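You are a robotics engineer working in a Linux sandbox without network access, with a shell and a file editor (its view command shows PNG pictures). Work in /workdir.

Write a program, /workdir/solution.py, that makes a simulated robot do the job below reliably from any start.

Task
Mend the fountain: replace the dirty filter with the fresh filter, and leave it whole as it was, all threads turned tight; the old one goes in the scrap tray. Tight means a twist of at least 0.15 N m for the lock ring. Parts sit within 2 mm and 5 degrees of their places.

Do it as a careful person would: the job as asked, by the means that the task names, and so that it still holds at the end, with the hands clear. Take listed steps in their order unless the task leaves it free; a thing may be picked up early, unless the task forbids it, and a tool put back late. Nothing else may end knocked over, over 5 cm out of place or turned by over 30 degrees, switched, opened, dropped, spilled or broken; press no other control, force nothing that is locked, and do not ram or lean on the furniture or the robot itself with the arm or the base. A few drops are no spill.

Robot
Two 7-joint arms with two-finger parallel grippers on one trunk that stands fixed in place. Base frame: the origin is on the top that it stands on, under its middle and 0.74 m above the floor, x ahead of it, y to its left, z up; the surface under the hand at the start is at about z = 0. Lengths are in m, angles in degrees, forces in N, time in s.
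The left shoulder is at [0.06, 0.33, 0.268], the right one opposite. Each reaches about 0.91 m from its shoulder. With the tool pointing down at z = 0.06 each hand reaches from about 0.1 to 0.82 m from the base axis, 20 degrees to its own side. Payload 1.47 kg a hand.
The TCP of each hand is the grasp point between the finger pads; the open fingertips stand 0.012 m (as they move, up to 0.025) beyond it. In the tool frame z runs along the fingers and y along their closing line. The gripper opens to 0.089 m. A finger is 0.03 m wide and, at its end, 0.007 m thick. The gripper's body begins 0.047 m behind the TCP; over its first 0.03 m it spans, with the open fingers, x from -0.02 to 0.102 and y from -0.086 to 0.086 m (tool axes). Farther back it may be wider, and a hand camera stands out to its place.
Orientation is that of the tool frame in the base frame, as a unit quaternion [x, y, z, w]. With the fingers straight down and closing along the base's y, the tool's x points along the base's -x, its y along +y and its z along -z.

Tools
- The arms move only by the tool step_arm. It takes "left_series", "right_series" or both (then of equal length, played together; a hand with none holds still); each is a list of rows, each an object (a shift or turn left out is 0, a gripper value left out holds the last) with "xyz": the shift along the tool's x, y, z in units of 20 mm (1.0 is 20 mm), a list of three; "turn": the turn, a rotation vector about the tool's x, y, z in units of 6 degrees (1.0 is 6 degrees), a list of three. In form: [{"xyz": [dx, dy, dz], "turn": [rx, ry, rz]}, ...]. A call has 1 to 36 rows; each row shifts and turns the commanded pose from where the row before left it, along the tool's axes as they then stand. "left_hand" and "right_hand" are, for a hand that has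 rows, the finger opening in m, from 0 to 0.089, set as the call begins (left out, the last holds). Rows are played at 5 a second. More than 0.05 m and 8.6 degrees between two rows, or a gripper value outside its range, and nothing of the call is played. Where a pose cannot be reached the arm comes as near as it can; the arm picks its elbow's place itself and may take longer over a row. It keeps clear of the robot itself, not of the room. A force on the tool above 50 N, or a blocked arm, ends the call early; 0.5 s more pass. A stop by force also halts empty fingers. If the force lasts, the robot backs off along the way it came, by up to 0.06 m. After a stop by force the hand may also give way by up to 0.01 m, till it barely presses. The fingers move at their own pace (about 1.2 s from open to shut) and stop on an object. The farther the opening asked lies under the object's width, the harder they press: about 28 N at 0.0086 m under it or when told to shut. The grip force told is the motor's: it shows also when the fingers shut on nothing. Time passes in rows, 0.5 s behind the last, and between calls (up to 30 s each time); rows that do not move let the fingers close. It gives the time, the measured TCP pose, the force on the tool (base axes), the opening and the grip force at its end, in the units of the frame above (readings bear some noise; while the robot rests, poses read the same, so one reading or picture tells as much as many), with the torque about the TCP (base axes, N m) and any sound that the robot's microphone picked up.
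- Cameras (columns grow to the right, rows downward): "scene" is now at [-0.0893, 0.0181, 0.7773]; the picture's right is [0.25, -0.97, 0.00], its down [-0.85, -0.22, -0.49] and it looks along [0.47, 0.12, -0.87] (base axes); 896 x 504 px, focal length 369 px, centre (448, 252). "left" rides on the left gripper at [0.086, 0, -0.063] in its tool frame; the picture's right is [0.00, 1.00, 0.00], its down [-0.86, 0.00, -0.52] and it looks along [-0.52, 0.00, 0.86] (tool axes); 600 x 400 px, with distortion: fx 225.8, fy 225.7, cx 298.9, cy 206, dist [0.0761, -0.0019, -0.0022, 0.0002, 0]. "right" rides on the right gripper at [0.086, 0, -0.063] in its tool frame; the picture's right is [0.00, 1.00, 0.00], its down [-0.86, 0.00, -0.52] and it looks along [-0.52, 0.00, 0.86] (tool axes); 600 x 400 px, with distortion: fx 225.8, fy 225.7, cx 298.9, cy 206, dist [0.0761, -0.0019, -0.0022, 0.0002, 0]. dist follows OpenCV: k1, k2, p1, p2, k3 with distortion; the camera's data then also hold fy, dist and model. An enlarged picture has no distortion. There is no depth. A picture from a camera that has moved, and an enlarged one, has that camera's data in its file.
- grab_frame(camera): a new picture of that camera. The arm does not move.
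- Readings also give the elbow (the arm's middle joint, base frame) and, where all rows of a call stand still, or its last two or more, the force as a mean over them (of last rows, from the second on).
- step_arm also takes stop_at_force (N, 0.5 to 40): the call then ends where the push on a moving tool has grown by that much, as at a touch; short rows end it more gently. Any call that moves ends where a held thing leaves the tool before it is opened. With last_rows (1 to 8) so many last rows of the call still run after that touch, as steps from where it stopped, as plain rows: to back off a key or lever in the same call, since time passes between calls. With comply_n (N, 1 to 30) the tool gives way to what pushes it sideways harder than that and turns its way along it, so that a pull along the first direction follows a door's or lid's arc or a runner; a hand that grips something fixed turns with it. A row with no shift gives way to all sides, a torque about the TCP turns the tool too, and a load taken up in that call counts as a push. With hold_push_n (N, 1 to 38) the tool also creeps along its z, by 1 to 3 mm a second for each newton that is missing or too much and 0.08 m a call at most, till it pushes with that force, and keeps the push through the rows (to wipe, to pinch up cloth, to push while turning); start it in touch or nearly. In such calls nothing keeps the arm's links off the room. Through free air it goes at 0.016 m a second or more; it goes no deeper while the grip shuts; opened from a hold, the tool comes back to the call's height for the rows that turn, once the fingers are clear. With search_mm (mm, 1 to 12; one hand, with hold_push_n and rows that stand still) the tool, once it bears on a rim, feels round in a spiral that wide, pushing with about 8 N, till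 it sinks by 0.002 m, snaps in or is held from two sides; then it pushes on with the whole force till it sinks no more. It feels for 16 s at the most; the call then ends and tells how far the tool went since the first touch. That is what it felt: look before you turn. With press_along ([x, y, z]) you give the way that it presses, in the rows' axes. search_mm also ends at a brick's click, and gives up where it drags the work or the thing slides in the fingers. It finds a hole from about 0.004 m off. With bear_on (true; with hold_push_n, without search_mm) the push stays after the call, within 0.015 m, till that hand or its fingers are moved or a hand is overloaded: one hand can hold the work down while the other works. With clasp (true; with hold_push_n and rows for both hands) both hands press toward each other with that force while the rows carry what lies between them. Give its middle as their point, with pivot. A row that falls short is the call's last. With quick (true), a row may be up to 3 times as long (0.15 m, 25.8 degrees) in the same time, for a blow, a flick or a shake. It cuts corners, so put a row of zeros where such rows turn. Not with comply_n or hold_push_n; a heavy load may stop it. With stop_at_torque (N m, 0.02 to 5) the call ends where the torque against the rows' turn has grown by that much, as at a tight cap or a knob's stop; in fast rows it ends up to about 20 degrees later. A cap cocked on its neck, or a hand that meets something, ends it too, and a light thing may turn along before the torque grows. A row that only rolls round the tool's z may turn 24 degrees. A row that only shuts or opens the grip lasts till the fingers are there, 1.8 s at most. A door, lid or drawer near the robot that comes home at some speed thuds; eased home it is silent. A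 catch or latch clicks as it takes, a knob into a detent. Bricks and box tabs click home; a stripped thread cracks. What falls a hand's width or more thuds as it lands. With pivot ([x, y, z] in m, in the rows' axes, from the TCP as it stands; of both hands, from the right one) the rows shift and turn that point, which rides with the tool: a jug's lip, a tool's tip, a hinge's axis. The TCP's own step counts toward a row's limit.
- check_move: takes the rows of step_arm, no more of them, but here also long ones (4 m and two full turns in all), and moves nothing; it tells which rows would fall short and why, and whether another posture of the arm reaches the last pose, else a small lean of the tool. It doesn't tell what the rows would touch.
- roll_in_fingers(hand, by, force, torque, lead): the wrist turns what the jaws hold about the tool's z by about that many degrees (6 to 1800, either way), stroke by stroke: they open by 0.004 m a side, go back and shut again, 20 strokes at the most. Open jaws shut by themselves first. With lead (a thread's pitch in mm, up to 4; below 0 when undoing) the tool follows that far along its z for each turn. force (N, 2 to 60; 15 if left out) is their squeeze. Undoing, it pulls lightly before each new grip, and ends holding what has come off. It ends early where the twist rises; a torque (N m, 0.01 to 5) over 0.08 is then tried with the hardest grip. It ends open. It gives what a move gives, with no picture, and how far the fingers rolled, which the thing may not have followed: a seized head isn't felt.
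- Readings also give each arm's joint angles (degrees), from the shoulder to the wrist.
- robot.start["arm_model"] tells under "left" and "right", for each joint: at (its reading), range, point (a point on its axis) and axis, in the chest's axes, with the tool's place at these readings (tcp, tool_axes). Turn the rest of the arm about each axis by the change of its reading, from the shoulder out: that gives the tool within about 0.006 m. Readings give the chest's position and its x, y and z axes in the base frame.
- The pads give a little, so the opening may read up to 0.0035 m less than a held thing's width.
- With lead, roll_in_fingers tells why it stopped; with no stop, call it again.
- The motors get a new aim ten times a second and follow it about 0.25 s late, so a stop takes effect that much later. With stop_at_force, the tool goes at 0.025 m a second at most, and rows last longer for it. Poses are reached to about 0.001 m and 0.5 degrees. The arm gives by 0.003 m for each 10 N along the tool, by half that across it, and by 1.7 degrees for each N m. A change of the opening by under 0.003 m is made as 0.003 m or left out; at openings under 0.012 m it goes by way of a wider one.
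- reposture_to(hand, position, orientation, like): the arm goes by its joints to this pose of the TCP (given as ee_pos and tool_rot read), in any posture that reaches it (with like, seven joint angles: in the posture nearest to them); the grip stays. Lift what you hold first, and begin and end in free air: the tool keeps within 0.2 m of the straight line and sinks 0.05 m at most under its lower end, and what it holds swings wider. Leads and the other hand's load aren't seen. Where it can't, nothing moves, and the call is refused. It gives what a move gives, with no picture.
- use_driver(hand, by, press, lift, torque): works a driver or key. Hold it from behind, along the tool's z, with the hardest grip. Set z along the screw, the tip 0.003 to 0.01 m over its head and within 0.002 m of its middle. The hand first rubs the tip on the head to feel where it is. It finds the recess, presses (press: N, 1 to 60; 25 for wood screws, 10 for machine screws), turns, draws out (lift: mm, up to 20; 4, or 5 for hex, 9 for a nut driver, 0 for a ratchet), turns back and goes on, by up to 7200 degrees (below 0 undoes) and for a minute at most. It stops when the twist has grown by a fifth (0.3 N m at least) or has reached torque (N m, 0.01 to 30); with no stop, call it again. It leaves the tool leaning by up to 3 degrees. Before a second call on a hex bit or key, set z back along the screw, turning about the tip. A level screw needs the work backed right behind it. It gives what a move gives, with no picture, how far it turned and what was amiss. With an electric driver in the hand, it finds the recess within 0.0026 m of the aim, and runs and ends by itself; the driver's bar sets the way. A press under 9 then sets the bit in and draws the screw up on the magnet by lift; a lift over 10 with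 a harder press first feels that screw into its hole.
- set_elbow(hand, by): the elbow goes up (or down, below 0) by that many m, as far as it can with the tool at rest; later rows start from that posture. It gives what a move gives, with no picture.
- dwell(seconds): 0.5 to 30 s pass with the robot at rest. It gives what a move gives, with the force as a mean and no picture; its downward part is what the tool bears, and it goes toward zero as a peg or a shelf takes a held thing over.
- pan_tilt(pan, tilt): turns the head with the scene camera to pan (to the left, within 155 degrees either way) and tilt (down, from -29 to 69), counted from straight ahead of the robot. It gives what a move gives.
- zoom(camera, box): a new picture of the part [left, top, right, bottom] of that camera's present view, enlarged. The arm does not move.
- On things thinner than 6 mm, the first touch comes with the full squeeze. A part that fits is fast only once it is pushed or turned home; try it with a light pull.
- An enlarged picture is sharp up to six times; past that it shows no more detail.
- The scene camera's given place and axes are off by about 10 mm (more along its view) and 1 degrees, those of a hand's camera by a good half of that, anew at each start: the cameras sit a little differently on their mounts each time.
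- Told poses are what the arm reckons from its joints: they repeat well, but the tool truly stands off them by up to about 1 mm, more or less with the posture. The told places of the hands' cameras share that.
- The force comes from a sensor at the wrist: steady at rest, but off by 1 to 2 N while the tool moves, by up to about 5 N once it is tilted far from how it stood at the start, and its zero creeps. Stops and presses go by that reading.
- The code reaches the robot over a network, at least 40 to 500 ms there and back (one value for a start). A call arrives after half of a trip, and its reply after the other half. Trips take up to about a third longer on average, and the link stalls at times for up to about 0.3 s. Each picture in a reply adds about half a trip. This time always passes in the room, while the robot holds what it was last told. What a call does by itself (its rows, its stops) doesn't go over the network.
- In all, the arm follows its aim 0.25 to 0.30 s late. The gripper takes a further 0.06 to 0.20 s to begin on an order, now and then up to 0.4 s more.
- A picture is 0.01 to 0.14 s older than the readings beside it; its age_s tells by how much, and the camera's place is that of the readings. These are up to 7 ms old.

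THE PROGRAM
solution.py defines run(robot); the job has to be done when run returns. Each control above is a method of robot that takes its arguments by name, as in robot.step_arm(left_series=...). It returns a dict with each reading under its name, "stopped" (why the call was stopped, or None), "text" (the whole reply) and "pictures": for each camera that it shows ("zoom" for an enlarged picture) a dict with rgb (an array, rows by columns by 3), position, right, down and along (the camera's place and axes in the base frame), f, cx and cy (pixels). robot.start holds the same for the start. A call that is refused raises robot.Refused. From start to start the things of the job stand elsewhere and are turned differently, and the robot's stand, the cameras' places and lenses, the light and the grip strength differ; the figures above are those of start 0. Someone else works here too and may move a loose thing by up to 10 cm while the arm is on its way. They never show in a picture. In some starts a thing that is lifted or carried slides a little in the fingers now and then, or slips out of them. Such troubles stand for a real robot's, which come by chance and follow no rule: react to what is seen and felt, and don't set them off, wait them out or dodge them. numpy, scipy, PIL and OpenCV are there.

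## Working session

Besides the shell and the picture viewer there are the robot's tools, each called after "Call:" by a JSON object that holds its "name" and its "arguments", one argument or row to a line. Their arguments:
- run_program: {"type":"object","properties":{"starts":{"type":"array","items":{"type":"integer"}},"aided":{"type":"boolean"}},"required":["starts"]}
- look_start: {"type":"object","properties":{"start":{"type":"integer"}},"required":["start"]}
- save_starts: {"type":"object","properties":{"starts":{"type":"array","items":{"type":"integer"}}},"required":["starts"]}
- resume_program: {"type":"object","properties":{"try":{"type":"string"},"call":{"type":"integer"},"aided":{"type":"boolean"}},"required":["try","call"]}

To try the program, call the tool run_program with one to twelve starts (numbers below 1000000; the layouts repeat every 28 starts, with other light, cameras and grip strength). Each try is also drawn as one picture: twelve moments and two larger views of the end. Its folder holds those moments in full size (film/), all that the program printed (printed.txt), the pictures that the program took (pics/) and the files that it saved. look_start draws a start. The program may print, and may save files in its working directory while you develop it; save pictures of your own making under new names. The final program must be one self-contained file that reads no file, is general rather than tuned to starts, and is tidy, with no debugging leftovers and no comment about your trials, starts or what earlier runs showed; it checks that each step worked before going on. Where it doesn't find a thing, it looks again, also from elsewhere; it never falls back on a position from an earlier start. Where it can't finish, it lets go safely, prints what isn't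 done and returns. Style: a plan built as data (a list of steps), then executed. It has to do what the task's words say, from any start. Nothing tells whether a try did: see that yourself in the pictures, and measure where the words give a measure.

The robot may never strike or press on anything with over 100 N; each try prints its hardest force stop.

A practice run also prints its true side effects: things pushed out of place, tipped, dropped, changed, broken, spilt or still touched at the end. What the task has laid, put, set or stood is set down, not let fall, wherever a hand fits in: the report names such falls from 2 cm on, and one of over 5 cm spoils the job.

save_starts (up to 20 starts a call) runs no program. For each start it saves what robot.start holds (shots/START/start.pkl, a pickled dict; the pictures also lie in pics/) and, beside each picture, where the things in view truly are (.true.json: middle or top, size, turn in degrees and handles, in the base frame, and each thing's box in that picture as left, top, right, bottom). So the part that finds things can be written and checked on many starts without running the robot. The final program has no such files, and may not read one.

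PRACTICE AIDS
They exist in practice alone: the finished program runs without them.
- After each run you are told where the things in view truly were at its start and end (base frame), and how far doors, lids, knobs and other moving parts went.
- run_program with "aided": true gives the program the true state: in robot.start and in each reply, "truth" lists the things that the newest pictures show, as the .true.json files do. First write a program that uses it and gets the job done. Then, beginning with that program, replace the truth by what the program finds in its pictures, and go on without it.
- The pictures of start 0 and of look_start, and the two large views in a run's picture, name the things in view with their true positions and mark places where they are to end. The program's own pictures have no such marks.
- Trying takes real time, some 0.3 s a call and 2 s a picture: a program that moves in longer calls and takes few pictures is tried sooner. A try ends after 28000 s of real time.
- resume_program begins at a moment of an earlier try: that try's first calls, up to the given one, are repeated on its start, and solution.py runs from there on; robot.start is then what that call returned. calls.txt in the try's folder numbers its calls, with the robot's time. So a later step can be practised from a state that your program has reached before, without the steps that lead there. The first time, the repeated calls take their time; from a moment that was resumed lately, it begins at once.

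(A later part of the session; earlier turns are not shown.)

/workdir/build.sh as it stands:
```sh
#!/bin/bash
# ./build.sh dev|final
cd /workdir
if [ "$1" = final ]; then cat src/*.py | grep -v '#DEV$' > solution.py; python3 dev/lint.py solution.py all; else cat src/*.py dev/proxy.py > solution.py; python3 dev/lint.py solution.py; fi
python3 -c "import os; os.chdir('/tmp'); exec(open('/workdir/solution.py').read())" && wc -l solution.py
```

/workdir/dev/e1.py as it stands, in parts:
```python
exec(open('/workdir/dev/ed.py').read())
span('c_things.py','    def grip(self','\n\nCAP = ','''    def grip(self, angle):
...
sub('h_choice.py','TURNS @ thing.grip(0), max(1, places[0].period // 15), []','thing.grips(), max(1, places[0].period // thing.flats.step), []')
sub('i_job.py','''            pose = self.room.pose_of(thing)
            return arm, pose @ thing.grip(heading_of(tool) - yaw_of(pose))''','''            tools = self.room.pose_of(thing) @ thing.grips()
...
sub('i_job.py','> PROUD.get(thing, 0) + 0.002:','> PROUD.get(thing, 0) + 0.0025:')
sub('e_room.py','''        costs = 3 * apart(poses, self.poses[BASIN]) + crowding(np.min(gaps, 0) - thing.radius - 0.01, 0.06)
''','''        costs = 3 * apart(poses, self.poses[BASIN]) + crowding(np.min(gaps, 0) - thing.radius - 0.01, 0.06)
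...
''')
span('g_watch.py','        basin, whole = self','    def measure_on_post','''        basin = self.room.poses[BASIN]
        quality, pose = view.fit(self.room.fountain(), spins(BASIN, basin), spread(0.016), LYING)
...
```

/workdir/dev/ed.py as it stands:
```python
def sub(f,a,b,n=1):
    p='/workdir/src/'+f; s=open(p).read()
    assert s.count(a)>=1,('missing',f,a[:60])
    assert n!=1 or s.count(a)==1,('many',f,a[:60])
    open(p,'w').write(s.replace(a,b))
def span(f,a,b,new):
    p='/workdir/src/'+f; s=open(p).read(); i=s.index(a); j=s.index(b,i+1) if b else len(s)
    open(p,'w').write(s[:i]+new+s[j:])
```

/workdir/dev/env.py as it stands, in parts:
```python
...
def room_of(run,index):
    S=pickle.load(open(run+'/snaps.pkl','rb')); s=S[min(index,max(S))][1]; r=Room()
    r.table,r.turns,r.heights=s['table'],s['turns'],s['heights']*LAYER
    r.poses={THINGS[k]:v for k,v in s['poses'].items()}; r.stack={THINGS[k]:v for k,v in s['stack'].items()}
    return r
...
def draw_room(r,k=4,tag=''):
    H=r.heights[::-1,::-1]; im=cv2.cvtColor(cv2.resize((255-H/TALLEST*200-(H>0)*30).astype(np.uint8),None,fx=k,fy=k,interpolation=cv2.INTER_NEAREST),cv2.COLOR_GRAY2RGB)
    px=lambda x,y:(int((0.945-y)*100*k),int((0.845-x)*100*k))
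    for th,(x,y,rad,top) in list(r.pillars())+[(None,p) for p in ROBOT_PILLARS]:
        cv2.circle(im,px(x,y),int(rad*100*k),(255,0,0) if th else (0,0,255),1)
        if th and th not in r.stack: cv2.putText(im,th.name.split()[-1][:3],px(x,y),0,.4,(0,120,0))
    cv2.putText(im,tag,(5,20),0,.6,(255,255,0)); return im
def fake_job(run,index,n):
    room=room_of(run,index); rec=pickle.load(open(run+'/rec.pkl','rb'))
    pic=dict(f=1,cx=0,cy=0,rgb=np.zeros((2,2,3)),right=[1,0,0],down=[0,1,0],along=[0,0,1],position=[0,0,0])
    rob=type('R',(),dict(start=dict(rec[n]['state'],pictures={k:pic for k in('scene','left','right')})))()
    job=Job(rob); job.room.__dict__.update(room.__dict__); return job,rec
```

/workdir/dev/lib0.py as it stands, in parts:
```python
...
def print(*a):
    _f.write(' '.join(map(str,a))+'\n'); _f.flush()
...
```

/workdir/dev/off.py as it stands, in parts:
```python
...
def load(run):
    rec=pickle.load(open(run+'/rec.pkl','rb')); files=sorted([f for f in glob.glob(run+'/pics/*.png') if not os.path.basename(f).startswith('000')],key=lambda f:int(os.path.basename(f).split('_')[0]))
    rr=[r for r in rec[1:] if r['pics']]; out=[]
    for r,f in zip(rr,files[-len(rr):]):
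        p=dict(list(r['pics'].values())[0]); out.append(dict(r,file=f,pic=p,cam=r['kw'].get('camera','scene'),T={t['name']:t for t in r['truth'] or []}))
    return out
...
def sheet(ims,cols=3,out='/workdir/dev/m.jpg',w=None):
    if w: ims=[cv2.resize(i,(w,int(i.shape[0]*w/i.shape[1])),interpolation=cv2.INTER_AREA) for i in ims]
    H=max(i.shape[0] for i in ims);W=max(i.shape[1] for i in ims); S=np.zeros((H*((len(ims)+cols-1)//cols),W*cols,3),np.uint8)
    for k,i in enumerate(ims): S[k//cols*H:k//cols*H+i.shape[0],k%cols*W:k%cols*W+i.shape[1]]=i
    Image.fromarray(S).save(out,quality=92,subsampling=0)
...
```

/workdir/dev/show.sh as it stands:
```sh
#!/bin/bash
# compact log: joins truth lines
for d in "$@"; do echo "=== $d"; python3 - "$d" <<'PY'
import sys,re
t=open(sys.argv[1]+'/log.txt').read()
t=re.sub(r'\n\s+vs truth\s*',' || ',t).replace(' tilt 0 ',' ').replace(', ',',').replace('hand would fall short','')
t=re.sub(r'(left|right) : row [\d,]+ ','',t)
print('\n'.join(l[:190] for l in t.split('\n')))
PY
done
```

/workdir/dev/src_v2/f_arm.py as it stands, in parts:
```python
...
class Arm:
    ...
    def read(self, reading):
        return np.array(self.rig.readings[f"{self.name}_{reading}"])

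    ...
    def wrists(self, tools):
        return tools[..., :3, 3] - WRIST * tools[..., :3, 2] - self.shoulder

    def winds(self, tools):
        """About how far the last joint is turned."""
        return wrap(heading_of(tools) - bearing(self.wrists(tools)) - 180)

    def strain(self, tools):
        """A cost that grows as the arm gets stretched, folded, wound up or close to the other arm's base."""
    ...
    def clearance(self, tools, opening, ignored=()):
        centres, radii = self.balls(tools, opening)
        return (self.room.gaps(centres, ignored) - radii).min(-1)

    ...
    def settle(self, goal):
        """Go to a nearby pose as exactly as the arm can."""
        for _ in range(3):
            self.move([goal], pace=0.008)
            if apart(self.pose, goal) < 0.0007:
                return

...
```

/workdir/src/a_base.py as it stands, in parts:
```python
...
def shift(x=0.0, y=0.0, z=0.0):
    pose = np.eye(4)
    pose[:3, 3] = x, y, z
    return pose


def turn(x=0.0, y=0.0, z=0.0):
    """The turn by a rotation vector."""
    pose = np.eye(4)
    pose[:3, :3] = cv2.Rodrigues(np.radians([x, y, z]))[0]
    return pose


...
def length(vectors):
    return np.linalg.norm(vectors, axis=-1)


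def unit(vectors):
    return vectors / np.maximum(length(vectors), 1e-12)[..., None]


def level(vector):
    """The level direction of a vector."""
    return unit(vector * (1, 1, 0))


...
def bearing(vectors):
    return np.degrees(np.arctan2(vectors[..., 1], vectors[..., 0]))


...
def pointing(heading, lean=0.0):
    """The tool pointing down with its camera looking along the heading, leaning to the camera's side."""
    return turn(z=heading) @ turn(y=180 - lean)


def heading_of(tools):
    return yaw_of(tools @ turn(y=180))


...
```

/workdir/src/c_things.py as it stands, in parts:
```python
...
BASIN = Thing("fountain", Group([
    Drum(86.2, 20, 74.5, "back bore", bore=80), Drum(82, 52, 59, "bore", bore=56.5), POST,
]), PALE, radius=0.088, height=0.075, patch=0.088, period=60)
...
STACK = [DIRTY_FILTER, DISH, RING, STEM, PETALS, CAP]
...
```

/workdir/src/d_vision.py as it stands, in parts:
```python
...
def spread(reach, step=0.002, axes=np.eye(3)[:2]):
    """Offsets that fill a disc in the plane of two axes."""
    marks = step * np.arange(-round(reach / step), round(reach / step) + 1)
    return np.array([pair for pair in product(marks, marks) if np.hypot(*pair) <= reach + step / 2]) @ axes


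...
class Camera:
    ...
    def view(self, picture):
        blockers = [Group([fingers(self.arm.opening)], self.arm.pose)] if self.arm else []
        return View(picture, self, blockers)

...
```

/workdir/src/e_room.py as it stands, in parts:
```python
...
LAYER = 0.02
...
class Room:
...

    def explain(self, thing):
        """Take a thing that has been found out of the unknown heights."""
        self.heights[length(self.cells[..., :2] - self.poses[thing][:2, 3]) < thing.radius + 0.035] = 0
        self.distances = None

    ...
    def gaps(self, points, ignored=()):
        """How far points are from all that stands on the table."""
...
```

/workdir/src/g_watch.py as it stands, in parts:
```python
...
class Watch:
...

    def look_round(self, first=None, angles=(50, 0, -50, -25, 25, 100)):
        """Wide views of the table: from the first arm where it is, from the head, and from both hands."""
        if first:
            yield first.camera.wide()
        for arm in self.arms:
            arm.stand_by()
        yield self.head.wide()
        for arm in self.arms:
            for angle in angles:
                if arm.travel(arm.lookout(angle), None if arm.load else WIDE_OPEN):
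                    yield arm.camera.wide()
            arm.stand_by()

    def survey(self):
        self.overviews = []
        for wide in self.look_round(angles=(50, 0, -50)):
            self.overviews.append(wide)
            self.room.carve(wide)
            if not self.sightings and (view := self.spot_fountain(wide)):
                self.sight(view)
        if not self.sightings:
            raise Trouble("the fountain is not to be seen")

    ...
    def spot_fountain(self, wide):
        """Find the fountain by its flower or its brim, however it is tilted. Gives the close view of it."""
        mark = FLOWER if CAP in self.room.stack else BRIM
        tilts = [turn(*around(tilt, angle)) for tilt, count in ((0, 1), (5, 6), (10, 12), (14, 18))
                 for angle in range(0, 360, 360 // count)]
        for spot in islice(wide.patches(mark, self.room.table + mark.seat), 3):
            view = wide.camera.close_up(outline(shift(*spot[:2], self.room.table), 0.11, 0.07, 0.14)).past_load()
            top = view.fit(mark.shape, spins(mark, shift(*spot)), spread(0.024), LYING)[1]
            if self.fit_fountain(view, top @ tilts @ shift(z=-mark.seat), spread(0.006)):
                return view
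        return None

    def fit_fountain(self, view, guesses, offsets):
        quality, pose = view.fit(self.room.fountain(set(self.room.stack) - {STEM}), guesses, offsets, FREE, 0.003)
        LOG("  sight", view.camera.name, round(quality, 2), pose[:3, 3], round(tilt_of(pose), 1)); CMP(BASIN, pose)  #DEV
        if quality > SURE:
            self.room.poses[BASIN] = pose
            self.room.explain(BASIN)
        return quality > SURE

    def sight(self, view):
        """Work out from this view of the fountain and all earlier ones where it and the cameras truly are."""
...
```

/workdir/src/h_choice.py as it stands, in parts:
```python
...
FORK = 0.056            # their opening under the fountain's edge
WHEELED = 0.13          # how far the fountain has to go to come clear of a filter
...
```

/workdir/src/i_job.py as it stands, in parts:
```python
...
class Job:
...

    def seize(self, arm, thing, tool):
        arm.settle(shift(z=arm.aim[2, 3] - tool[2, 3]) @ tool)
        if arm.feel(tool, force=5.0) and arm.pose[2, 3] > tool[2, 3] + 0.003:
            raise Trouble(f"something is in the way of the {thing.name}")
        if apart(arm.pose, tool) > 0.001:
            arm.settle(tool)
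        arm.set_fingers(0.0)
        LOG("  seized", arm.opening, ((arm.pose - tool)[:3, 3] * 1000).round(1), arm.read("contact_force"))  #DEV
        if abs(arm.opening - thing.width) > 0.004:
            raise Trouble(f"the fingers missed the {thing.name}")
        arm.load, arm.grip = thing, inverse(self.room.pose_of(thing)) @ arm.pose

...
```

```bash
cd /workdir && cat > /tmp/e.py <<'P'
exec(open('dev/ed.py').read())
sub('g_watch.py','angles=(50, 0, -50, -25, 25, 100)','angles=(50, 0, -50, -25, 25, 75, 110)')
sub('g_watch.py','angles=(50, 0, -50))','angles=(100, 50, 0, -50))')
sub('g_watch.py','''                self.sight(view)
        if not self.sightings:''','''                self.sight(view)
        self.room.trim()
        if not self.sightings:''')
sub('g_watch.py','''            if self.fit_fountain(view, top @ tilts @ shift(z=-mark.seat), spread(0.006)):''',
'''            offsets = np.vstack([spread(0.006, 0.003) + depth * unit(view.eye - spot) for depth in (-0.015, 0, 0.015)])
            if self.fit_fountain(view, top @ tilts @ shift(z=-mark.seat), offsets):''')
sub('e_room.py','''    def explain(''','''    def trim(self):
        """Just beyond the table's edges a hand may pass, but nothing can be put down."""
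        stretches = ndimage.label(self.heights == 0)[0]
        top = cv2.minAreaRect(np.argwhere(stretches.T == 1 + np.bincount(stretches.ravel())[1:].argmax()))
        beyond = cv2.fillConvexPoly(np.ones(self.heights.shape), cv2.boxPoints(top).round().astype(np.int32), 0)
        self.heights[(beyond > 0) & (ndimage.distance_transform_edt(beyond, sampling=0.01) < 0.2)] = LAYER
        self.distances = None

    def explain(''')
sub('i_job.py','''    def seize(self, arm, thing, tool):
        arm.settle(shift(z=arm.aim[2, 3] - tool[2, 3]) @ tool)
''','''    def seize(self, arm, thing, tool):
        behind = tool @ shift(z=-0.04)
        arm.settle(shift(z=arm.aim[2, 3] - behind[2, 3]) @ behind)
''')
P
python3 /tmp/e.py && ./build.sh dev && cat > /tmp/t.py <<'P'
exec(open('/workdir/dev/env.py').read())
np.set_printoptions(precision=3,suppress=True,linewidth=200)
ims=[]
for run in ['033_start38','032_start10','031_start14','031_start15','031_start16','031_start17','031_start18','031_start19','031_start22']:
    r=room_of('runs/'+run,1); r.trim(); ims.append(draw_room(r,2,run))
sheet(ims,3)
job,rec=fake_job('runs/033_start38',3,93); room=job.room; arm=job.arms[1]; basin=room.poses[BASIN]; room.trim()
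for angle in range(-15,16,5):
    start = shift(*basin[:2, 3], room.table) @ turn(z=bearing(basin[:3, 2]) + angle)
    places = np.array([start, shift(*(WHEELED + 0.03) * level(basin[:3, 2])) @ start])
    tools = places @ shift(-0.1, 0, 0.027) @ pointing(0, 30) @ shift(0.015, 0, -0.022)
    print(angle, round(heading_of(tools[0])), arm.strain(tools), length(arm.wrists(tools)[:,:2]), arm.winds(tools).round(), arm.clearance(tools, FORK, [BASIN, *STACK]), room.gaps(places[:, :3, 3], [BASIN, *STACK]) - 0.06)
P
python3 /tmp/t.py
```

```text
1531 solution.py
-15 17 [0.032 2.545] [0.346 0.204] [-35. -51.] [-0.055  0.019] [0.07  0.033]
-10 22 [0.02  1.725] [0.359 0.221] [-33. -50.] [-0.06   0.031] [0.07  0.033]
-5 27 [0.013 1.149] [0.37  0.237] [-31. -48.] [-0.054  0.041] [0.07  0.033]
0 32 [0.009 0.751] [0.381 0.253] [-29. -47.] [-0.048  0.052] [0.07  0.033]
5 37 [0.007 0.482] [0.391 0.268] [-27. -45.] [-0.03  0.05] [0.07  0.033]
10 42 [0.005 0.304] [0.4   0.284] [-25. -43.] [-0.022  0.037] [0.07  0.033]
15 47 [0.004 0.189] [0.409 0.298] [-22. -41.] [-0.01   0.031] [0.07  0.033]
```

View /workdir/dev/m.jpg

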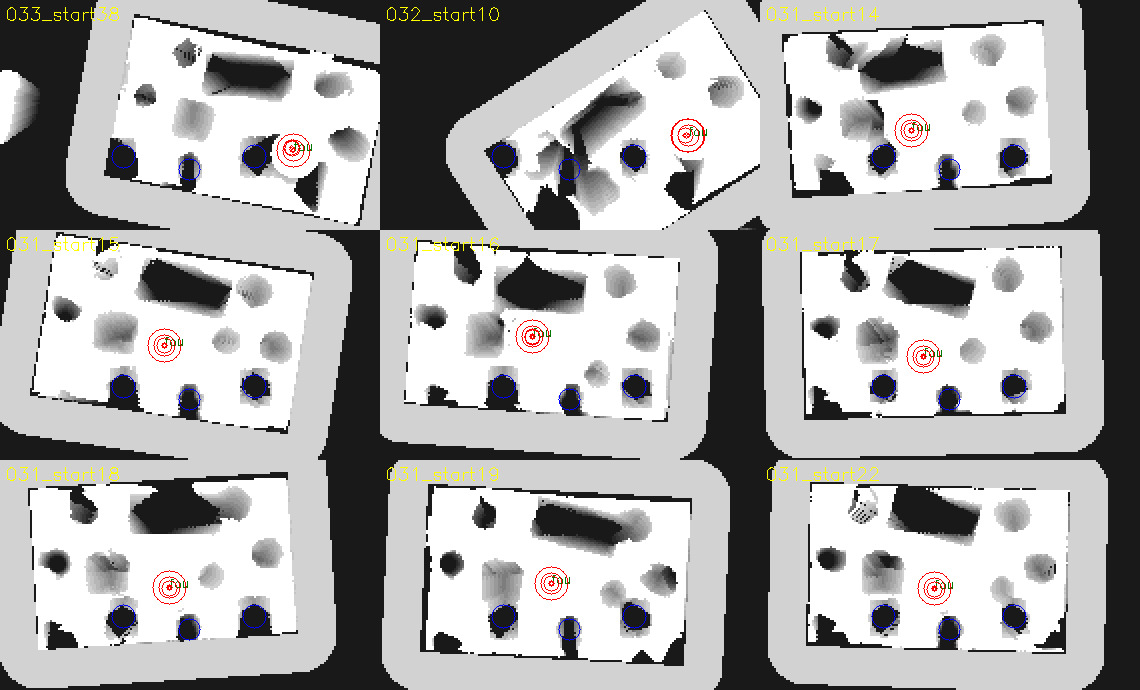

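```bash
cd /workdir && cat > /tmp/e.py <<'P'
exec(open('dev/ed.py').read())
span('e_room.py','''    def trim(''','''    def explain(''','''    def trim(self):
        """Along and just beyond the table's edges a hand may pass, but nothing is to be put down."""
        stretches = ndimage.label(self.heights == 0)[0]
        widest = stretches == 1 + np.bincount(stretches.ravel())[1:].argmax()
        corners = cv2.boxPoints(cv2.minAreaRect(np.argwhere(widest.T))).round().astype(np.int32)
        inside = ndimage.binary_erosion(cv2.fillConvexPoly(widest * 1.0, corners, 1), np.ones((3, 3)), iterations=4)
        self.heights[~inside & (ndimage.distance_transform_edt(~inside, sampling=0.01) < 0.22)] = LAYER
        self.distances = None

''')
P
python3 /tmp/e.py && ./build.sh dev && python3 /tmp/t.py | head -3
```

```text
1532 solution.py
-15 17 [0.032 2.545] [0.346 0.204] [-35. -51.] [-0.055  0.019] [0.07  0.033]
-10 22 [0.02  1.725] [0.359 0.221] [-33. -50.] [-0.06   0.031] [0.07  0.033]
-5 27 [0.013 1.149] [0.37  0.237] [-31. -48.] [-0.054  0.041] [0.07  0.033]
```

Call:
{"name": "run_program", "arguments": {
  "starts": [32,38,10,14,15,16,17,18,19,22],
  "aided": true
}}

```text
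start 32: the program ran to its end; ended at 1046 s after 417 calls; force stops 0; side effects: none; picture: runs/035_start32/film.png
truly, at the start (base frame, m): fountain basin middle [0.27, -0.171, 0.077], turned -124.0 degrees; drinking dish middle [0.27, -0.171, 0.078], turned -124.0 degrees; fresh filter middle [0.245, -0.281, 0.005], turned -101.0 degrees; flower stem middle [0.271, -0.167, 0.118], turned -126.0 degrees; petal ring middle [0.271, -0.166, 0.14], turned -127.0 degrees; nozzle cap middle [0.271, -0.165, 0.157], turned -124.0 degrees; scrap top [0.222, 0.118, -0.004], turned 68.0 degrees; steel cat dish middle [0.392, -0.462, 0.013], turned -78.0 degrees; fountain leaflet middle [0.496, 0.148, 0.124], turned -86.0 degrees; scrap tray middle [0.222, 0.118, 0.003], turned 68.0 degrees; steel cat dish middle [0.618, -0.273, 0.013], turned -78.0 degrees
truly, at the end (base frame, m): fountain basin middle [0.267, -0.175, 0.072], turned -126.0 degrees; drinking dish middle [0.266, -0.175, 0.073], turned -126.0 degrees; flower stem middle [0.267, -0.175, 0.114], turned -126.0 degrees; petal ring middle [0.267, -0.174, 0.136], turned -132.0 degrees; lock ring middle [0.267, -0.175, 0.092], turned 163.0 degrees; nozzle cap middle [0.267, -0.175, 0.152], turned -52.0 degrees; dirty filter middle [0.223, 0.119, 0.007], turned -127.0 degrees; scrap top [0.222, 0.118, -0.004], turned 68.0 degrees; clay flowerpot middle [0.199, 0.57, 0.045], turned -78.0 degrees; clay flowerpot middle [0.464, 0.472, 0.055], turned -78.0 degrees; steel cat dish middle [0.392, -0.462, 0.013], turned -78.0 degrees
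free the fresh filter if the fountain stands on it: something is in the way of the fresh filter
The fountain is whole again with the fresh filter, and the dirty one lies in the scrap tray.

start 38: the program ran to its end; ended at 991 s after 404 calls; force stops 0; side effects: none; picture: runs/035_start38/film.png
truly, at the start (base frame, m): fountain basin middle [0.1, -0.522, 0.086], turned -138.0 degrees; drinking dish middle [0.101, -0.522, 0.088], turned -138.0 degrees; fresh filter middle [0.049, -0.555, 0.003], turned -92.0 degrees; flower stem middle [0.109, -0.517, 0.127], turned -138.0 degrees; petal ring middle [0.113, -0.515, 0.148], turned -137.0 degrees; lock ring middle [0.104, -0.52, 0.106], turned -138.0 degrees; nozzle cap middle [0.115, -0.513, 0.164], turned -138.0 degrees; scrap top [0.248, -0.021, -0.004], turned -102.0 degrees; clay flowerpot middle [0.577, 0.01, 0.055], turned -102.0 degrees; fountain leaflet middle [0.468, -0.292, 0.125], turned -94.0 degrees; steel cat dish middle [0.131, -0.815, 0.013], turned -102.0 degrees; scrap tray middle [0.248, -0.021, 0.003], turned -102.0 degrees; clay flowerpot middle [0.374, 0.207, 0.045], turned -102.0 degrees
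truly, at the end (base frame, m): fountain basin middle [0.197, -0.461, 0.072], turned -139.0 degrees; drinking dish middle [0.196, -0.46, 0.074], turned -139.0 degrees; flower stem middle [0.197, -0.461, 0.114], turned -147.0 degrees; petal ring middle [0.197, -0.461, 0.136], turned -146.0 degrees; lock ring middle [0.197, -0.461, 0.092], turned -64.0 degrees; nozzle cap middle [0.197, -0.461, 0.152], turned -140.0 degrees; dirty filter middle [0.249, -0.02, 0.007], turned -73.0 degrees; scrap top [0.248, -0.021, -0.004], turned -102.0 degrees; steel cat dish middle [0.415, -0.733, 0.013], turned -102.0 degrees
The fountain is whole again with the fresh filter, and the dirty one lies in the scrap tray.

start 10: the program ran to its end; ended at 687 s after 280 calls; force stops 0; side effects: ff dirty is still touched; picture: runs/035_start10/film.png
truly, at the start (base frame, m): fountain basin middle [0.158, -0.599, 0.093], turned -93.0 degrees; drinking dish middle [0.158, -0.598, 0.094], turned -93.0 degrees; fresh filter middle [0.145, -0.658, 0.01], turned -47.0 degrees; flower stem middle [0.16, -0.589, 0.134], turned -93.0 degrees; petal ring middle [0.161, -0.584, 0.155], turned -92.0 degrees; lock ring middle [0.159, -0.594, 0.112], turned -93.0 degrees; nozzle cap middle [0.162, -0.582, 0.171], turned -93.0 degrees; scrap top [-0.092, -0.14, 0.003], turned -57.0 degrees; fountain leaflet middle [0.255, -0.176, 0.131], turned -49.0 degrees; clay flowerpot middle [0.119, 0.114, 0.062], turned -57.0 degrees; steel cat dish middle [0.387, -0.783, 0.02], turned -57.0 degrees
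truly, at the end (base frame, m): fountain basin middle [0.18, -0.492, 0.079], turned -93.0 degrees; drinking dish middle [-0.03, -0.56, 0.01], turned -135.0 degrees; fresh filter middle [0.146, -0.662, 0.01], turned -45.0 degrees; flower stem middle [0.3, -0.65, 0.014], turned -151.0 degrees; petal ring middle [0.21, -0.83, 0.006], turned -120.0 degrees; lock ring middle [0.36, -0.469, 0.006], turned 46.0 degrees; nozzle cap middle [0.327, -0.559, 0.007], turned -82.0 degrees; dirty filter middle [-0.151, -0.38, 0.255], turned 75.0 degrees; scrap top [-0.092, -0.14, 0.003], turned -57.0 degrees; scrap tray middle [-0.092, -0.14, 0.01], turned -57.0 degrees
put the dirty filter in the scrap tray: no way is free for the dirty filter
put the dirty filter in the scrap tray: no way is free for the dirty filter
put the dirty filter in the scrap tray: no way is free for the dirty filter
put the dirty filter in the scrap tray: no way is free for the dirty filter
Not done: put the dirty filter in the scrap tray; put in the fresh filter; put back the drinking dish; put back the lock ring; tighten the lock ring; put back the flower stem; put back the petal ring; put back the nozzle cap; press the nozzle cap home; take the hands clear

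start 14: the program ran to its end; ended at 1135 s after 415 calls; force stops 0; side effects: none; picture: runs/035_start14/film.png
truly, at the start (base frame, m): fountain basin middle [0.198, 0.166, 0.073], turned -94.0 degrees; drinking dish middle [0.198, 0.166, 0.075], turned -94.0 degrees; fresh filter middle [0.28, -0.138, 0.005], turned -83.0 degrees; flower stem middle [0.198, 0.166, 0.115], turned -94.0 degrees; petal ring middle [0.198, 0.166, 0.137], turned -94.0 degrees; lock ring middle [0.198, 0.166, 0.094], turned -94.0 degrees; nozzle cap middle [0.198, 0.166, 0.154], turned -94.0 degrees; scrap top [0.242, 0.427, -0.002], turned -87.0 degrees; clay flowerpot middle [0.303, 0.681, 0.046], turned -87.0 degrees; clay flowerpot middle [0.551, 0.545, 0.057], turned -87.0 degrees; scrap tray middle [0.242, 0.427, 0.005], turned -87.0 degrees; fountain leaflet middle [0.515, 0.226, 0.126], turned -80.0 degrees
truly, at the end (base frame, m): fountain basin middle [0.198, 0.166, 0.073], turned -94.0 degrees; drinking dish middle [0.199, 0.166, 0.075], turned -94.0 degrees; flower stem middle [0.198, 0.167, 0.115], turned -92.0 degrees; petal ring middle [0.198, 0.167, 0.137], turned -93.0 degrees; lock ring middle [0.198, 0.166, 0.094], turned -160.0 degrees; nozzle cap middle [0.198, 0.166, 0.154], turned -125.0 degrees; dirty filter middle [0.243, 0.428, 0.009], turned -12.0 degrees; scrap top [0.242, 0.427, -0.002], turned -87.0 degrees; clay flowerpot middle [0.303, 0.681, 0.046], turned -87.0 degrees; clay flowerpot middle [0.551, 0.545, 0.057], turned -87.0 degrees; scrap tray middle [0.242, 0.427, 0.005], turned -87.0 degrees
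tighten the lock ring: the right arm did not get through
The fountain is whole again with the fresh filter, and the dirty one lies in the scrap tray.

start 15: the program ran to its end; ended at 1007 s after 386 calls; force stops 0; side effects: none; picture: runs/035_start15/film.png
truly, at the start (base frame, m): fountain basin middle [0.276, 0.12, 0.077], turned -128.0 degrees; drinking dish middle [0.276, 0.12, 0.078], turned -128.0 degrees; fresh filter middle [0.287, -0.188, 0.008], turned -94.0 degrees; flower stem middle [0.276, 0.12, 0.119], turned -128.0 degrees; petal ring middle [0.276, 0.12, 0.141], turned -128.0 degrees; lock ring middle [0.276, 0.12, 0.097], turned -128.0 degrees; nozzle cap middle [0.276, 0.12, 0.157], turned -128.0 degrees; scrap top [0.327, 0.368, 0.001], turned -99.0 degrees; fountain leaflet middle [0.551, 0.028, 0.13], turned -103.0 degrees; scrap tray middle [0.327, 0.368, 0.008], turned -99.0 degrees; clay flowerpot middle [0.44, 0.604, 0.05], turned -99.0 degrees
truly, at the end (base frame, m): fountain basin middle [0.276, 0.12, 0.077], turned -128.0 degrees; drinking dish middle [0.276, 0.12, 0.078], turned -128.0 degrees; fresh filter middle [0.278, 0.12, 0.06], turned -67.0 degrees; flower stem middle [0.276, 0.121, 0.119], turned -126.0 degrees; petal ring middle [0.276, 0.12, 0.141], turned -131.0 degrees; lock ring middle [0.276, 0.12, 0.097], turned -79.0 degrees; nozzle cap middle [0.276, 0.12, 0.157], turned -130.0 degrees; dirty filter middle [0.328, 0.369, 0.012], turned -69.0 degrees; scrap top [0.327, 0.368, 0.001], turned -99.0 degrees; clay flowerpot middle [0.44, 0.604, 0.05], turned -99.0 degrees; steel cat dish middle [0.258, -0.431, 0.018], turned -99.0 degrees
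The fountain is whole again with the fresh filter, and the dirty one lies in the scrap tray.

start 16: the program ran to its end; ended at 913 s after 381 calls; force stops 0; side effects: none; picture: runs/035_start16/film.png
truly, at the start (base frame, m): fountain basin middle [0.307, 0.202, 0.073], turned -106.0 degrees; drinking dish middle [0.307, 0.202, 0.074], turned -106.0 degrees; fresh filter middle [0.123, -0.136, 0.004], turned -108.0 degrees; flower stem middle [0.307, 0.202, 0.115], turned -106.0 degrees; petal ring middle [0.307, 0.202, 0.137], turned -106.0 degrees; lock ring middle [0.307, 0.202, 0.093], turned -106.0 degrees; nozzle cap middle [0.307, 0.202, 0.153], turned -106.0 degrees; scrap top [0.306, 0.428, -0.003], turned -94.0 degrees; fountain leaflet middle [0.544, 0.146, 0.125], turned -94.0 degrees; clay flowerpot middle [0.396, 0.673, 0.046], turned -94.0 degrees; scrap tray middle [0.306, 0.428, 0.004], turned -94.0 degrees; clay flowerpot middle [0.627, 0.508, 0.056], turned -94.0 degrees
truly, at the end (base frame, m): fountain basin middle [0.307, 0.202, 0.073], turned -106.0 degrees; drinking dish middle [0.307, 0.203, 0.074], turned -76.0 degrees; fresh filter middle [0.306, 0.202, 0.056], turned -166.0 degrees; flower stem middle [0.307, 0.202, 0.115], turned -107.0 degrees; petal ring middle [0.308, 0.202, 0.137], turned -107.0 degrees; lock ring middle [0.307, 0.202, 0.093], turned -63.0 degrees; nozzle cap middle [0.307, 0.202, 0.153], turned -152.0 degrees; dirty filter middle [0.308, 0.428, 0.008], turned -19.0 degrees; scrap top [0.306, 0.428, -0.003], turned -94.0 degrees; clay flowerpot middle [0.396, 0.673, 0.046], turned -94.0 degrees; scrap tray middle [0.306, 0.428, 0.004], turned -94.0 degrees
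put back the drinking dish: the fingers missed the drinking dish
The fountain is whole again with the fresh filter, and the dirty one lies in the scrap tray.

start 17: the program ran to its end; ended at 889 s after 373 calls; force stops 0; side effects: none; picture: runs/035_start17/film.png
truly, at the start (base frame, m): fountain basin middle [0.192, 0.126, 0.079], turned -107.0 degrees; drinking dish middle [0.192, 0.126, 0.08], turned -107.0 degrees; fresh filter middle [0.229, -0.121, 0.01], turned -98.0 degrees; flower stem middle [0.192, 0.126, 0.121], turned -107.0 degrees; petal ring middle [0.192, 0.126, 0.143], turned -107.0 degrees; nozzle cap middle [0.192, 0.126, 0.159], turned -107.0 degrees; dirty filter middle [0.192, 0.126, 0.062], turned -107.0 degrees; scrap top [0.274, 0.356, 0.003], turned -89.0 degrees; fountain leaflet middle [0.552, 0.092, 0.132], turned -107.0 degrees; clay flowerpot middle [0.342, 0.607, 0.052], turned -89.0 degrees; scrap tray middle [0.274, 0.356, 0.01], turned -89.0 degrees; clay flowerpot middle [0.586, 0.464, 0.062], turned -89.0 degrees
truly, at the end (base frame, m): fountain basin middle [0.192, 0.126, 0.079], turned -107.0 degrees; drinking dish middle [0.192, 0.126, 0.08], turned -107.0 degrees; fresh filter middle [0.193, 0.125, 0.062], turned -107.0 degrees; flower stem middle [0.192, 0.126, 0.121], turned -107.0 degrees; petal ring middle [0.192, 0.126, 0.143], turned -105.0 degrees; lock ring middle [0.192, 0.126, 0.099], turned 173.0 degrees; nozzle cap middle [0.192, 0.126, 0.159], turned -91.0 degrees; dirty filter middle [0.28, 0.356, 0.014], turned -44.0 degrees; scrap top [0.274, 0.356, 0.003], turned -89.0 degrees; clay flowerpot middle [0.342, 0.607, 0.052], turned -89.0 degrees; steel cat dish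 middle [0.349, -0.443, 0.02], turned -89.0 degrees
The fountain is whole again with the fresh filter, and the dirty one lies in the scrap tray.

start 18: the program ran to its end; ended at 918 s after 379 calls; force stops 1, the hardest at 50 N; side effects: none; picture: runs/035_start18/film.png
truly, at the start (base frame, m): fountain basin middle [0.199, 0.089, 0.072], turned -73.0 degrees; drinking dish middle [0.199, 0.089, 0.073], turned -73.0 degrees; fresh filter middle [0.26, -0.117, 0.003], turned -92.0 degrees; flower stem middle [0.199, 0.089, 0.114], turned -73.0 degrees; petal ring middle [0.199, 0.089, 0.136], turned -73.0 degrees; lock ring middle [0.199, 0.089, 0.092], turned -73.0 degrees; nozzle cap middle [0.199, 0.089, 0.152], turned -73.0 degrees; scrap top [0.271, 0.402, -0.004], turned -86.0 degrees; fountain leaflet middle [0.58, 0.067, 0.124], turned -90.0 degrees; clay flowerpot middle [0.331, 0.656, 0.045], turned -86.0 degrees; scrap tray middle [0.271, 0.402, 0.003], turned -86.0 degrees; clay flowerpot middle [0.579, 0.522, 0.055], turned -86.0 degrees
truly, at the end (base frame, m): fountain basin middle [0.201, 0.088, 0.072], turned -74.0 degrees; drinking dish middle [0.201, 0.088, 0.073], turned 168.0 degrees; fresh filter middle [0.202, 0.087, 0.055], turned 106.0 degrees; flower stem middle [0.2, 0.088, 0.114], turned -72.0 degrees; petal ring middle [0.201, 0.088, 0.136], turned -73.0 degrees; lock ring middle [0.201, 0.088, 0.092], turned 97.0 degrees; nozzle cap middle [0.201, 0.088, 0.152], turned -57.0 degrees; dirty filter middle [0.277, 0.403, 0.007], turned 3.0 degrees; scrap top [0.271, 0.402, -0.004], turned -86.0 degrees; clay flowerpot middle [0.331, 0.656, 0.045], turned -86.0 degrees
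The fountain is whole again with the fresh filter, and the dirty one lies in the scrap tray.

start 19: the program ran to its end; ended at 966 s after 384 calls; force stops 0; side effects: none; picture: runs/035_start19/film.png
truly, at the start (base frame, m): fountain basin middle [0.227, 0.081, 0.076], turned -123.0 degrees; drinking dish middle [0.227, 0.081, 0.078], turned -123.0 degrees; fresh filter middle [0.181, -0.222, 0.007], turned -93.0 degrees; flower stem middle [0.227, 0.081, 0.118], turned -123.0 degrees; petal ring middle [0.227, 0.081, 0.14], turned -123.0 degrees; nozzle cap middle [0.227, 0.081, 0.156], turned -123.0 degrees; scrap top [0.242, 0.335, 0.0], turned -94.0 degrees; fountain leaflet middle [0.518, -0.035, 0.129], turned -104.0 degrees; clay flowerpot middle [0.563, 0.414, 0.059], turned -94.0 degrees; clay flowerpot middle [0.333, 0.58, 0.049], turned -94.0 degrees; steel cat dish middle [0.513, -0.344, 0.017], turned -94.0 degrees; scrap tray middle [0.242, 0.335, 0.007], turned -94.0 degrees
truly, at the end (base frame, m): fountain basin middle [0.227, 0.081, 0.076], turned -123.0 degrees; drinking dish middle [0.227, 0.081, 0.078], turned -122.0 degrees; fresh filter middle [0.228, 0.081, 0.059], turned -62.0 degrees; flower stem middle [0.227, 0.081, 0.118], turned -123.0 degrees; petal ring middle [0.227, 0.081, 0.14], turned -124.0 degrees; lock ring middle [0.227, 0.081, 0.096], turned -72.0 degrees; nozzle cap middle [0.227, 0.081, 0.156], turned -122.0 degrees; dirty filter middle [0.25, 0.335, 0.011], turned -79.0 degrees; scrap top [0.242, 0.335, 0.0], turned -94.0 degrees; clay flowerpot middle [0.333, 0.58, 0.049], turned -94.0 degrees; steel cat dish middle [0.244, -0.467, 0.017], turned -94.0 degrees
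The fountain is whole again with the fresh filter, and the dirty one lies in the scrap tray.

start 22: the program ran to its end; ended at 878 s after 381 calls; force stops 0; side effects: none; picture: runs/035_start22/film.png
truly, at the start (base frame, m): fountain basin middle [0.204, 0.071, 0.077], turned -129.0 degrees; drinking dish middle [0.204, 0.071, 0.079], turned -129.0 degrees; fresh filter middle [0.197, -0.266, 0.008], turned -87.0 degrees; flower stem middle [0.204, 0.071, 0.119], turned -129.0 degrees; petal ring middle [0.204, 0.071, 0.141], turned -129.0 degrees; nozzle cap middle [0.204, 0.071, 0.158], turned -129.0 degrees; scrap top [0.269, 0.339, 0.001], turned -91.0 degrees; fountain leaflet middle [0.564, 0.077, 0.13], turned -103.0 degrees; scrap tray middle [0.269, 0.339, 0.008], turned -91.0 degrees; clay flowerpot middle [0.587, 0.432, 0.06], turned -91.0 degrees; steel cat dish middle [0.57, -0.328, 0.019], turned -91.0 degrees; clay flowerpot middle [0.35, 0.587, 0.05], turned -91.0 degrees
truly, at the end (base frame, m): fountain basin middle [0.204, 0.071, 0.077], turned -129.0 degrees; drinking dish middle [0.203, 0.072, 0.079], turned 171.0 degrees; fresh filter middle [0.203, 0.071, 0.06], turned -69.0 degrees; flower stem middle [0.204, 0.071, 0.119], turned -129.0 degrees; petal ring middle [0.204, 0.071, 0.141], turned -129.0 degrees; lock ring middle [0.204, 0.071, 0.097], turned 74.0 degrees; nozzle cap middle [0.204, 0.072, 0.159], turned -127.0 degrees; dirty filter middle [0.275, 0.339, 0.012], turned -77.0 degrees; scrap top [0.269, 0.339, 0.001], turned -91.0 degrees; clay flowerpot middle [0.35, 0.587, 0.05], turned -91.0 degrees; steel cat dish middle [0.307, -0.462, 0.019], turned -91.0 degrees
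The fountain is whole again with the fresh filter, and the dirty one lies in the scrap tray.
```

```bash
cd /workdir && dev/show.sh runs/035_start10 | sed -n '/10 put the dirty/,$p' | head -14 | cut -c1-250; grep -h check runs/035_start10/log.txt | tail -3 | cut -c1-330; echo; dev/show.sh runs/035_start14 | sed -n '/14 tighten/,/15 put/p' | cut -c1-170; echo; dev/show.sh runs/035_start18 | grep -n -B3 -A2 'passed its limit' | cut -c1-170; dev/show.sh runs/035_start32 | sed -n '/3 free/,/4 find/p' | cut -c1-150; grep -h pried runs/035*/log.txt; python3 - <<'P'
import pickle
rec=pickle.load(open('runs/035_start18/rec.pkl','rb'))
print([(r['n'],r['kw']) for r in rec if 'passed its limit' in (r['text'] or '')])
for s in (38,32):
  rec=pickle.load(open(f'runs/035_start{s}/rec.pkl','rb')); last=None
  for r in rec[:130]:
    y={t['name']:t.get('yaw') for t in r['truth'] or []}; y=[y.get(k) for k in('fountain basin','drinking dish','flower stem','petal ring')]
    if None not in y and y!=last: print(s,r['n'],y); last=y
P
```

```text
[256] t=641.8 10 put the dirty filter in the scrap tray
  holds dirty filter [('r',0.6,125)] 9
  fountain 0.79 || [-0.2,0.5,0.3] 0 [259] || [-0.0,0.3,0.3] -7 [259]
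  on post dirty filter 0.85 True [0.0,0.0,0.6] 0.1 || [-0.0,0.3,0.9] 0 [259]
  seized 0.0329 [0.1,-0.3,0.0] [0.2,-0.8,2.0]
TROUBLE [265] no way is free for the dirty filter pop
TROUBLE [268] no way is free for the dirty filter pop
TROUBLE [270] no way is free for the dirty filter pop
TROUBLE [272] no way is free for the dirty filter pop
  check right [0.2914,-0.6058,0.398] 130 8 (row 2: the arm would meet the robot's body; short by 0.082 m and 29.0 degrees; another posture of the arm reaches the last pose)
  check right [0.2914,-0.6058,0.398] 130 8 (row 2: the arm would meet the robot's body; short by 0.082 m and 29.0 degrees; another posture of the arm reaches the last pose)
  check right [-0.1235,-0.442,0.35] -88 3 (row 1: the arm would meet the robot's body; short by 0.165 m and 0.0 degrees; another posture of the arm reaches the last pose)
real 630 cpu 47 {'check_move': [52,29.1],'step_arm': [151,339.6],'grab_frame': [36,32.3],'zoom': [31,21.9],'roll_in_fingers': [10,153.9]}

  check right [0.2914, -0.6058, 0.398] 130 8 right hand would fall short: row 2, 3, 4, 5 (row 2: the arm would meet the robot's body; short by 0.082 m and 29.0 degrees; another posture of the arm reaches the last pose)
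  check right [-0.1235, -0.442, 0.35] -88 3 right hand would fall short: row 1, 2 (row 1: the arm would meet the robot's body; short by 0.165 m and 0.0 degrees; another posture of the arm reaches the last pose)
real 630 cpu 47 {'check_move': [52, 29.1], 'step_arm': [151, 339.6], 'grab_frame': [36, 32.3], 'zoom': [31, 21.9], 'roll_in_fingers': [10, 153.9]}

[266] t=702.9 14 tighten the lock ring
  holds lock ring [('r',0.8,-138)] 42
  fountain 0.81 || [1.2,0.1,0.3] -30 [269] || [1.1,0.3,0.3] 0 [269]
  on post lock ring 0.56 True [-0.1,-0.0,5.8] 0.1 || [1.0,0.3,-0.9]  [269]
  seized 0.0333 [-0.1,0.3,1.5] [0.9,-0.1,0.2]
  rolled 9 the twist at the wrist rose to the torque asked for 1.0 [0.2,-0.0,-3.3]
TROUBLE [315] the right arm did not get through pop
  holds lock ring [('r',0.7,-137)] 42
  check right [0.1991,0.1663,0.1203] -137 6 (row 2: the arm would meet the other arm; short by 0.025 m and 36.0 degrees; another posture of the arm reaches the last pose)
  check right [0.1991,0.1663,0.1203] -137 6 (row 1: the arm would meet the other arm; short by 0.268 m and 0.0 degrees; another posture of the arm reaches the last pose)
  check right [0.1991,0.1663,0.1203] -167 7 (row 2: the arm would meet the other arm; short by 0.019 m and 35.0 degrees; another posture of the arm reaches the last pose)
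  check right [0.1991,0.1663,0.1203] -167 7 (row 1: the arm would meet the other arm; short by 0.268 m and 0.0 degrees; another posture of the arm reaches the last pose)
  check right [0.1991,0.1663,0.1203] 163 7 (row 2: the arm would meet the other arm; short by 0.019 m and 42.0 degrees; another posture of the arm reaches the last pose)
  check right [0.1991,0.1663,0.1203] 163 7 (row 1: the arm would meet the other arm; short by 0.268 m and 0.0 degrees; another posture of the arm reaches the last pose)
  check right [0.1991,0.1663,0.1203] 133 8 (row 2: the arm would meet the other arm; short by 0.015 m and 40.0 degrees; another posture of the arm reaches the last pose)
  check right [0.1991,0.1663,0.1203] 133 8 (row 1: the arm would meet the other arm; short by 0.268 m and 0.0 degrees; another posture of the arm reaches the last pose)
  check right [0.1991,0.1663,0.1203] -107 5 (row 2: the arm would meet the other arm; short by 0.038 m and 40.0 degrees; another posture of the arm reaches the last pose)
  check right [0.1991,0.1663,0.1203] -107 5 (row 1: the arm would meet the other arm; short by 0.268 m and 0.0 degrees; another posture of the arm reaches the last pose)
  check right [0.1991,0.1663,0.1203] 28 5 (row 2: the arm would meet the other arm; short by 0.036 m and 27.0 degrees; another posture of the arm reaches the last pose)
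  check right [0.1991,0.1663,0.1203] 28 5 (row 1: the arm would meet the other arm; short by 0.268 m and 0.0 degrees; another posture of the arm reaches the last pose)
  check right [0.1991,0.1663,0.1203] -2 4 (row 2: the arm would meet the other arm; short by 0.075 m and 26.0 degrees; another posture of the arm reaches the last pose)
  check right [0.1991,0.1663,0.1203] -2 4 (row 1: the arm would meet the other arm; short by 0.268 m and 0.0 degrees; another posture of the arm reaches the last pose)
  check right [0.1991,0.1663,0.1203] 103 9 (row 2: the arm would meet the other arm; short by 0.012 m and 38.0 degrees; another posture of the arm reaches the last pose)
  check right [0.1991,0.1663,0.1203] 103 9 (row 1: the arm would meet the other arm; short by 0.268 m and 0.0 degrees; another posture of the arm reaches the last pose)
  fountain 0.76 || [0.7,0.1,0.8] 0 [342] || [0.6,0.1,0.8] 0 [342]
  on post lock ring 0.57 True [0.8,-2.5,5.7] 0.4 || [2.4,-1.8,5.5]  [342]
  seized 0.034 [0.6,-0.5,0.4] [0.0,0.6,1.2]
  rolled 0 the twist at the wrist rose to the torque asked for 1.0 [0.4,0.6,-0.4]
  fountain 0.83 || [0.8,0.5,0.8] 0 [352] || [0.7,0.7,0.8] 0 [352]
  on post lock ring 0.55 True [-0.0,-0.0,-0.2] 0.1 || [0.7,0.6,-0.4]  [352]
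[352] t=1007.5 15 put back the flower stem

58-  holds drinking dish [('l',2.7,122)] 18
59-  fountain 0.82 || [-0.3,0.6,0.5] -30 [182] || [-0.1,0.2,0.5] 0 [182]
60-  on post drinking dish 0.88 True [-0.1,0.3,0.3] 0.2 || [-0.1,0.5,1.3] 0 [182]
61:  STOPPED [185] stopped in row 1 (left hand): the force on the tool passed its limit at 50 N (the readings are from after the stop); the commanded pose is now the meas
62-  seized 0.04 [1.0,-0.6,1.3] [-0.3,-1.9,1.8]
63-  load left drinking dish 0.49 0.41 [0.7,0.1,0.0] [-0.1,-0.3,0.2] || [-0.9,-1.9,0.0] -10 tilt 1 [189]
[64] t=128.4 3 free the fresh filter if the fountain stands on it
  holds fresh filter [('r',5.2,101)] 1
  measure fresh filter 0.57 True || [-1.0,2.8,-2.4] 1 tilt 3 [67]
TROUBLE [69] something is in the way of the fresh filter 
  holds fresh filter [('r',5.1,101)] 1
  measure fresh filter 0.56 True || [-1.3,1.3,-2.4] 1 tilt 2 [76]
  seized 0.0327 [0.4,-0.6,0.7] [0.1,-3.5,3.3]
  sight right 0.7 [0.2655,-0.1735,-0.0093] 0.1 || [-1.6,0.4,-1.3] 0 [89]
[89] t=181.7 4 find the fresh filter
  pried 3 0.0239 [0.3, -0.3, -1.1]
  pried 3 0.0238 [0.2, 0.1, 0.1]
  pried 3 0.0236 [-0.2, -0.1, -0.6]
  pried 3 0.0235 [-0.1, -0.2, -0.7]
  pried 3 0.0238 [-0.3, -0.2, -0.7]
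  pried 3 0.0237 [-0.3, 0.6, -0.5]
  pried 3 0.0241 [-0.3, 0.4, 0.1]
  pried 3 0.024 [-0.2, 0.7, 0.1]
  pried 3 0.0235 [-0.3, -0.5, -1.0]
  pried 3 0.0235 [0.1, -0.1, -1.4]
[(185, {'left_series': 1, 'left_hand': 0.0})]
38 0 [-138.0, -138.0, -138.0, -137.0]
38 51 [-138.0, -138.0, -137.0, -137.0]
38 52 [-138.0, -138.0, -137.0, -136.0]
38 53 [-138.0, -138.0, -136.0, -136.0]
38 54 [-138.0, -138.0, -136.0, -135.0]
38 55 [-139.0, -139.0, -143.0, -143.0]
38 128 [-139.0, -139.0, -143.0, -135.0]
32 0 [-124.0, -124.0, -126.0, -127.0]
32 82 [-125.0, -125.0, -127.0, -128.0]
32 83 [-126.0, -126.0, -128.0, -129.0]
32 101 [-126.0, -126.0, -128.0, -128.0]
32 129 [-126.0, -126.0, -128.0, -133.0]
```

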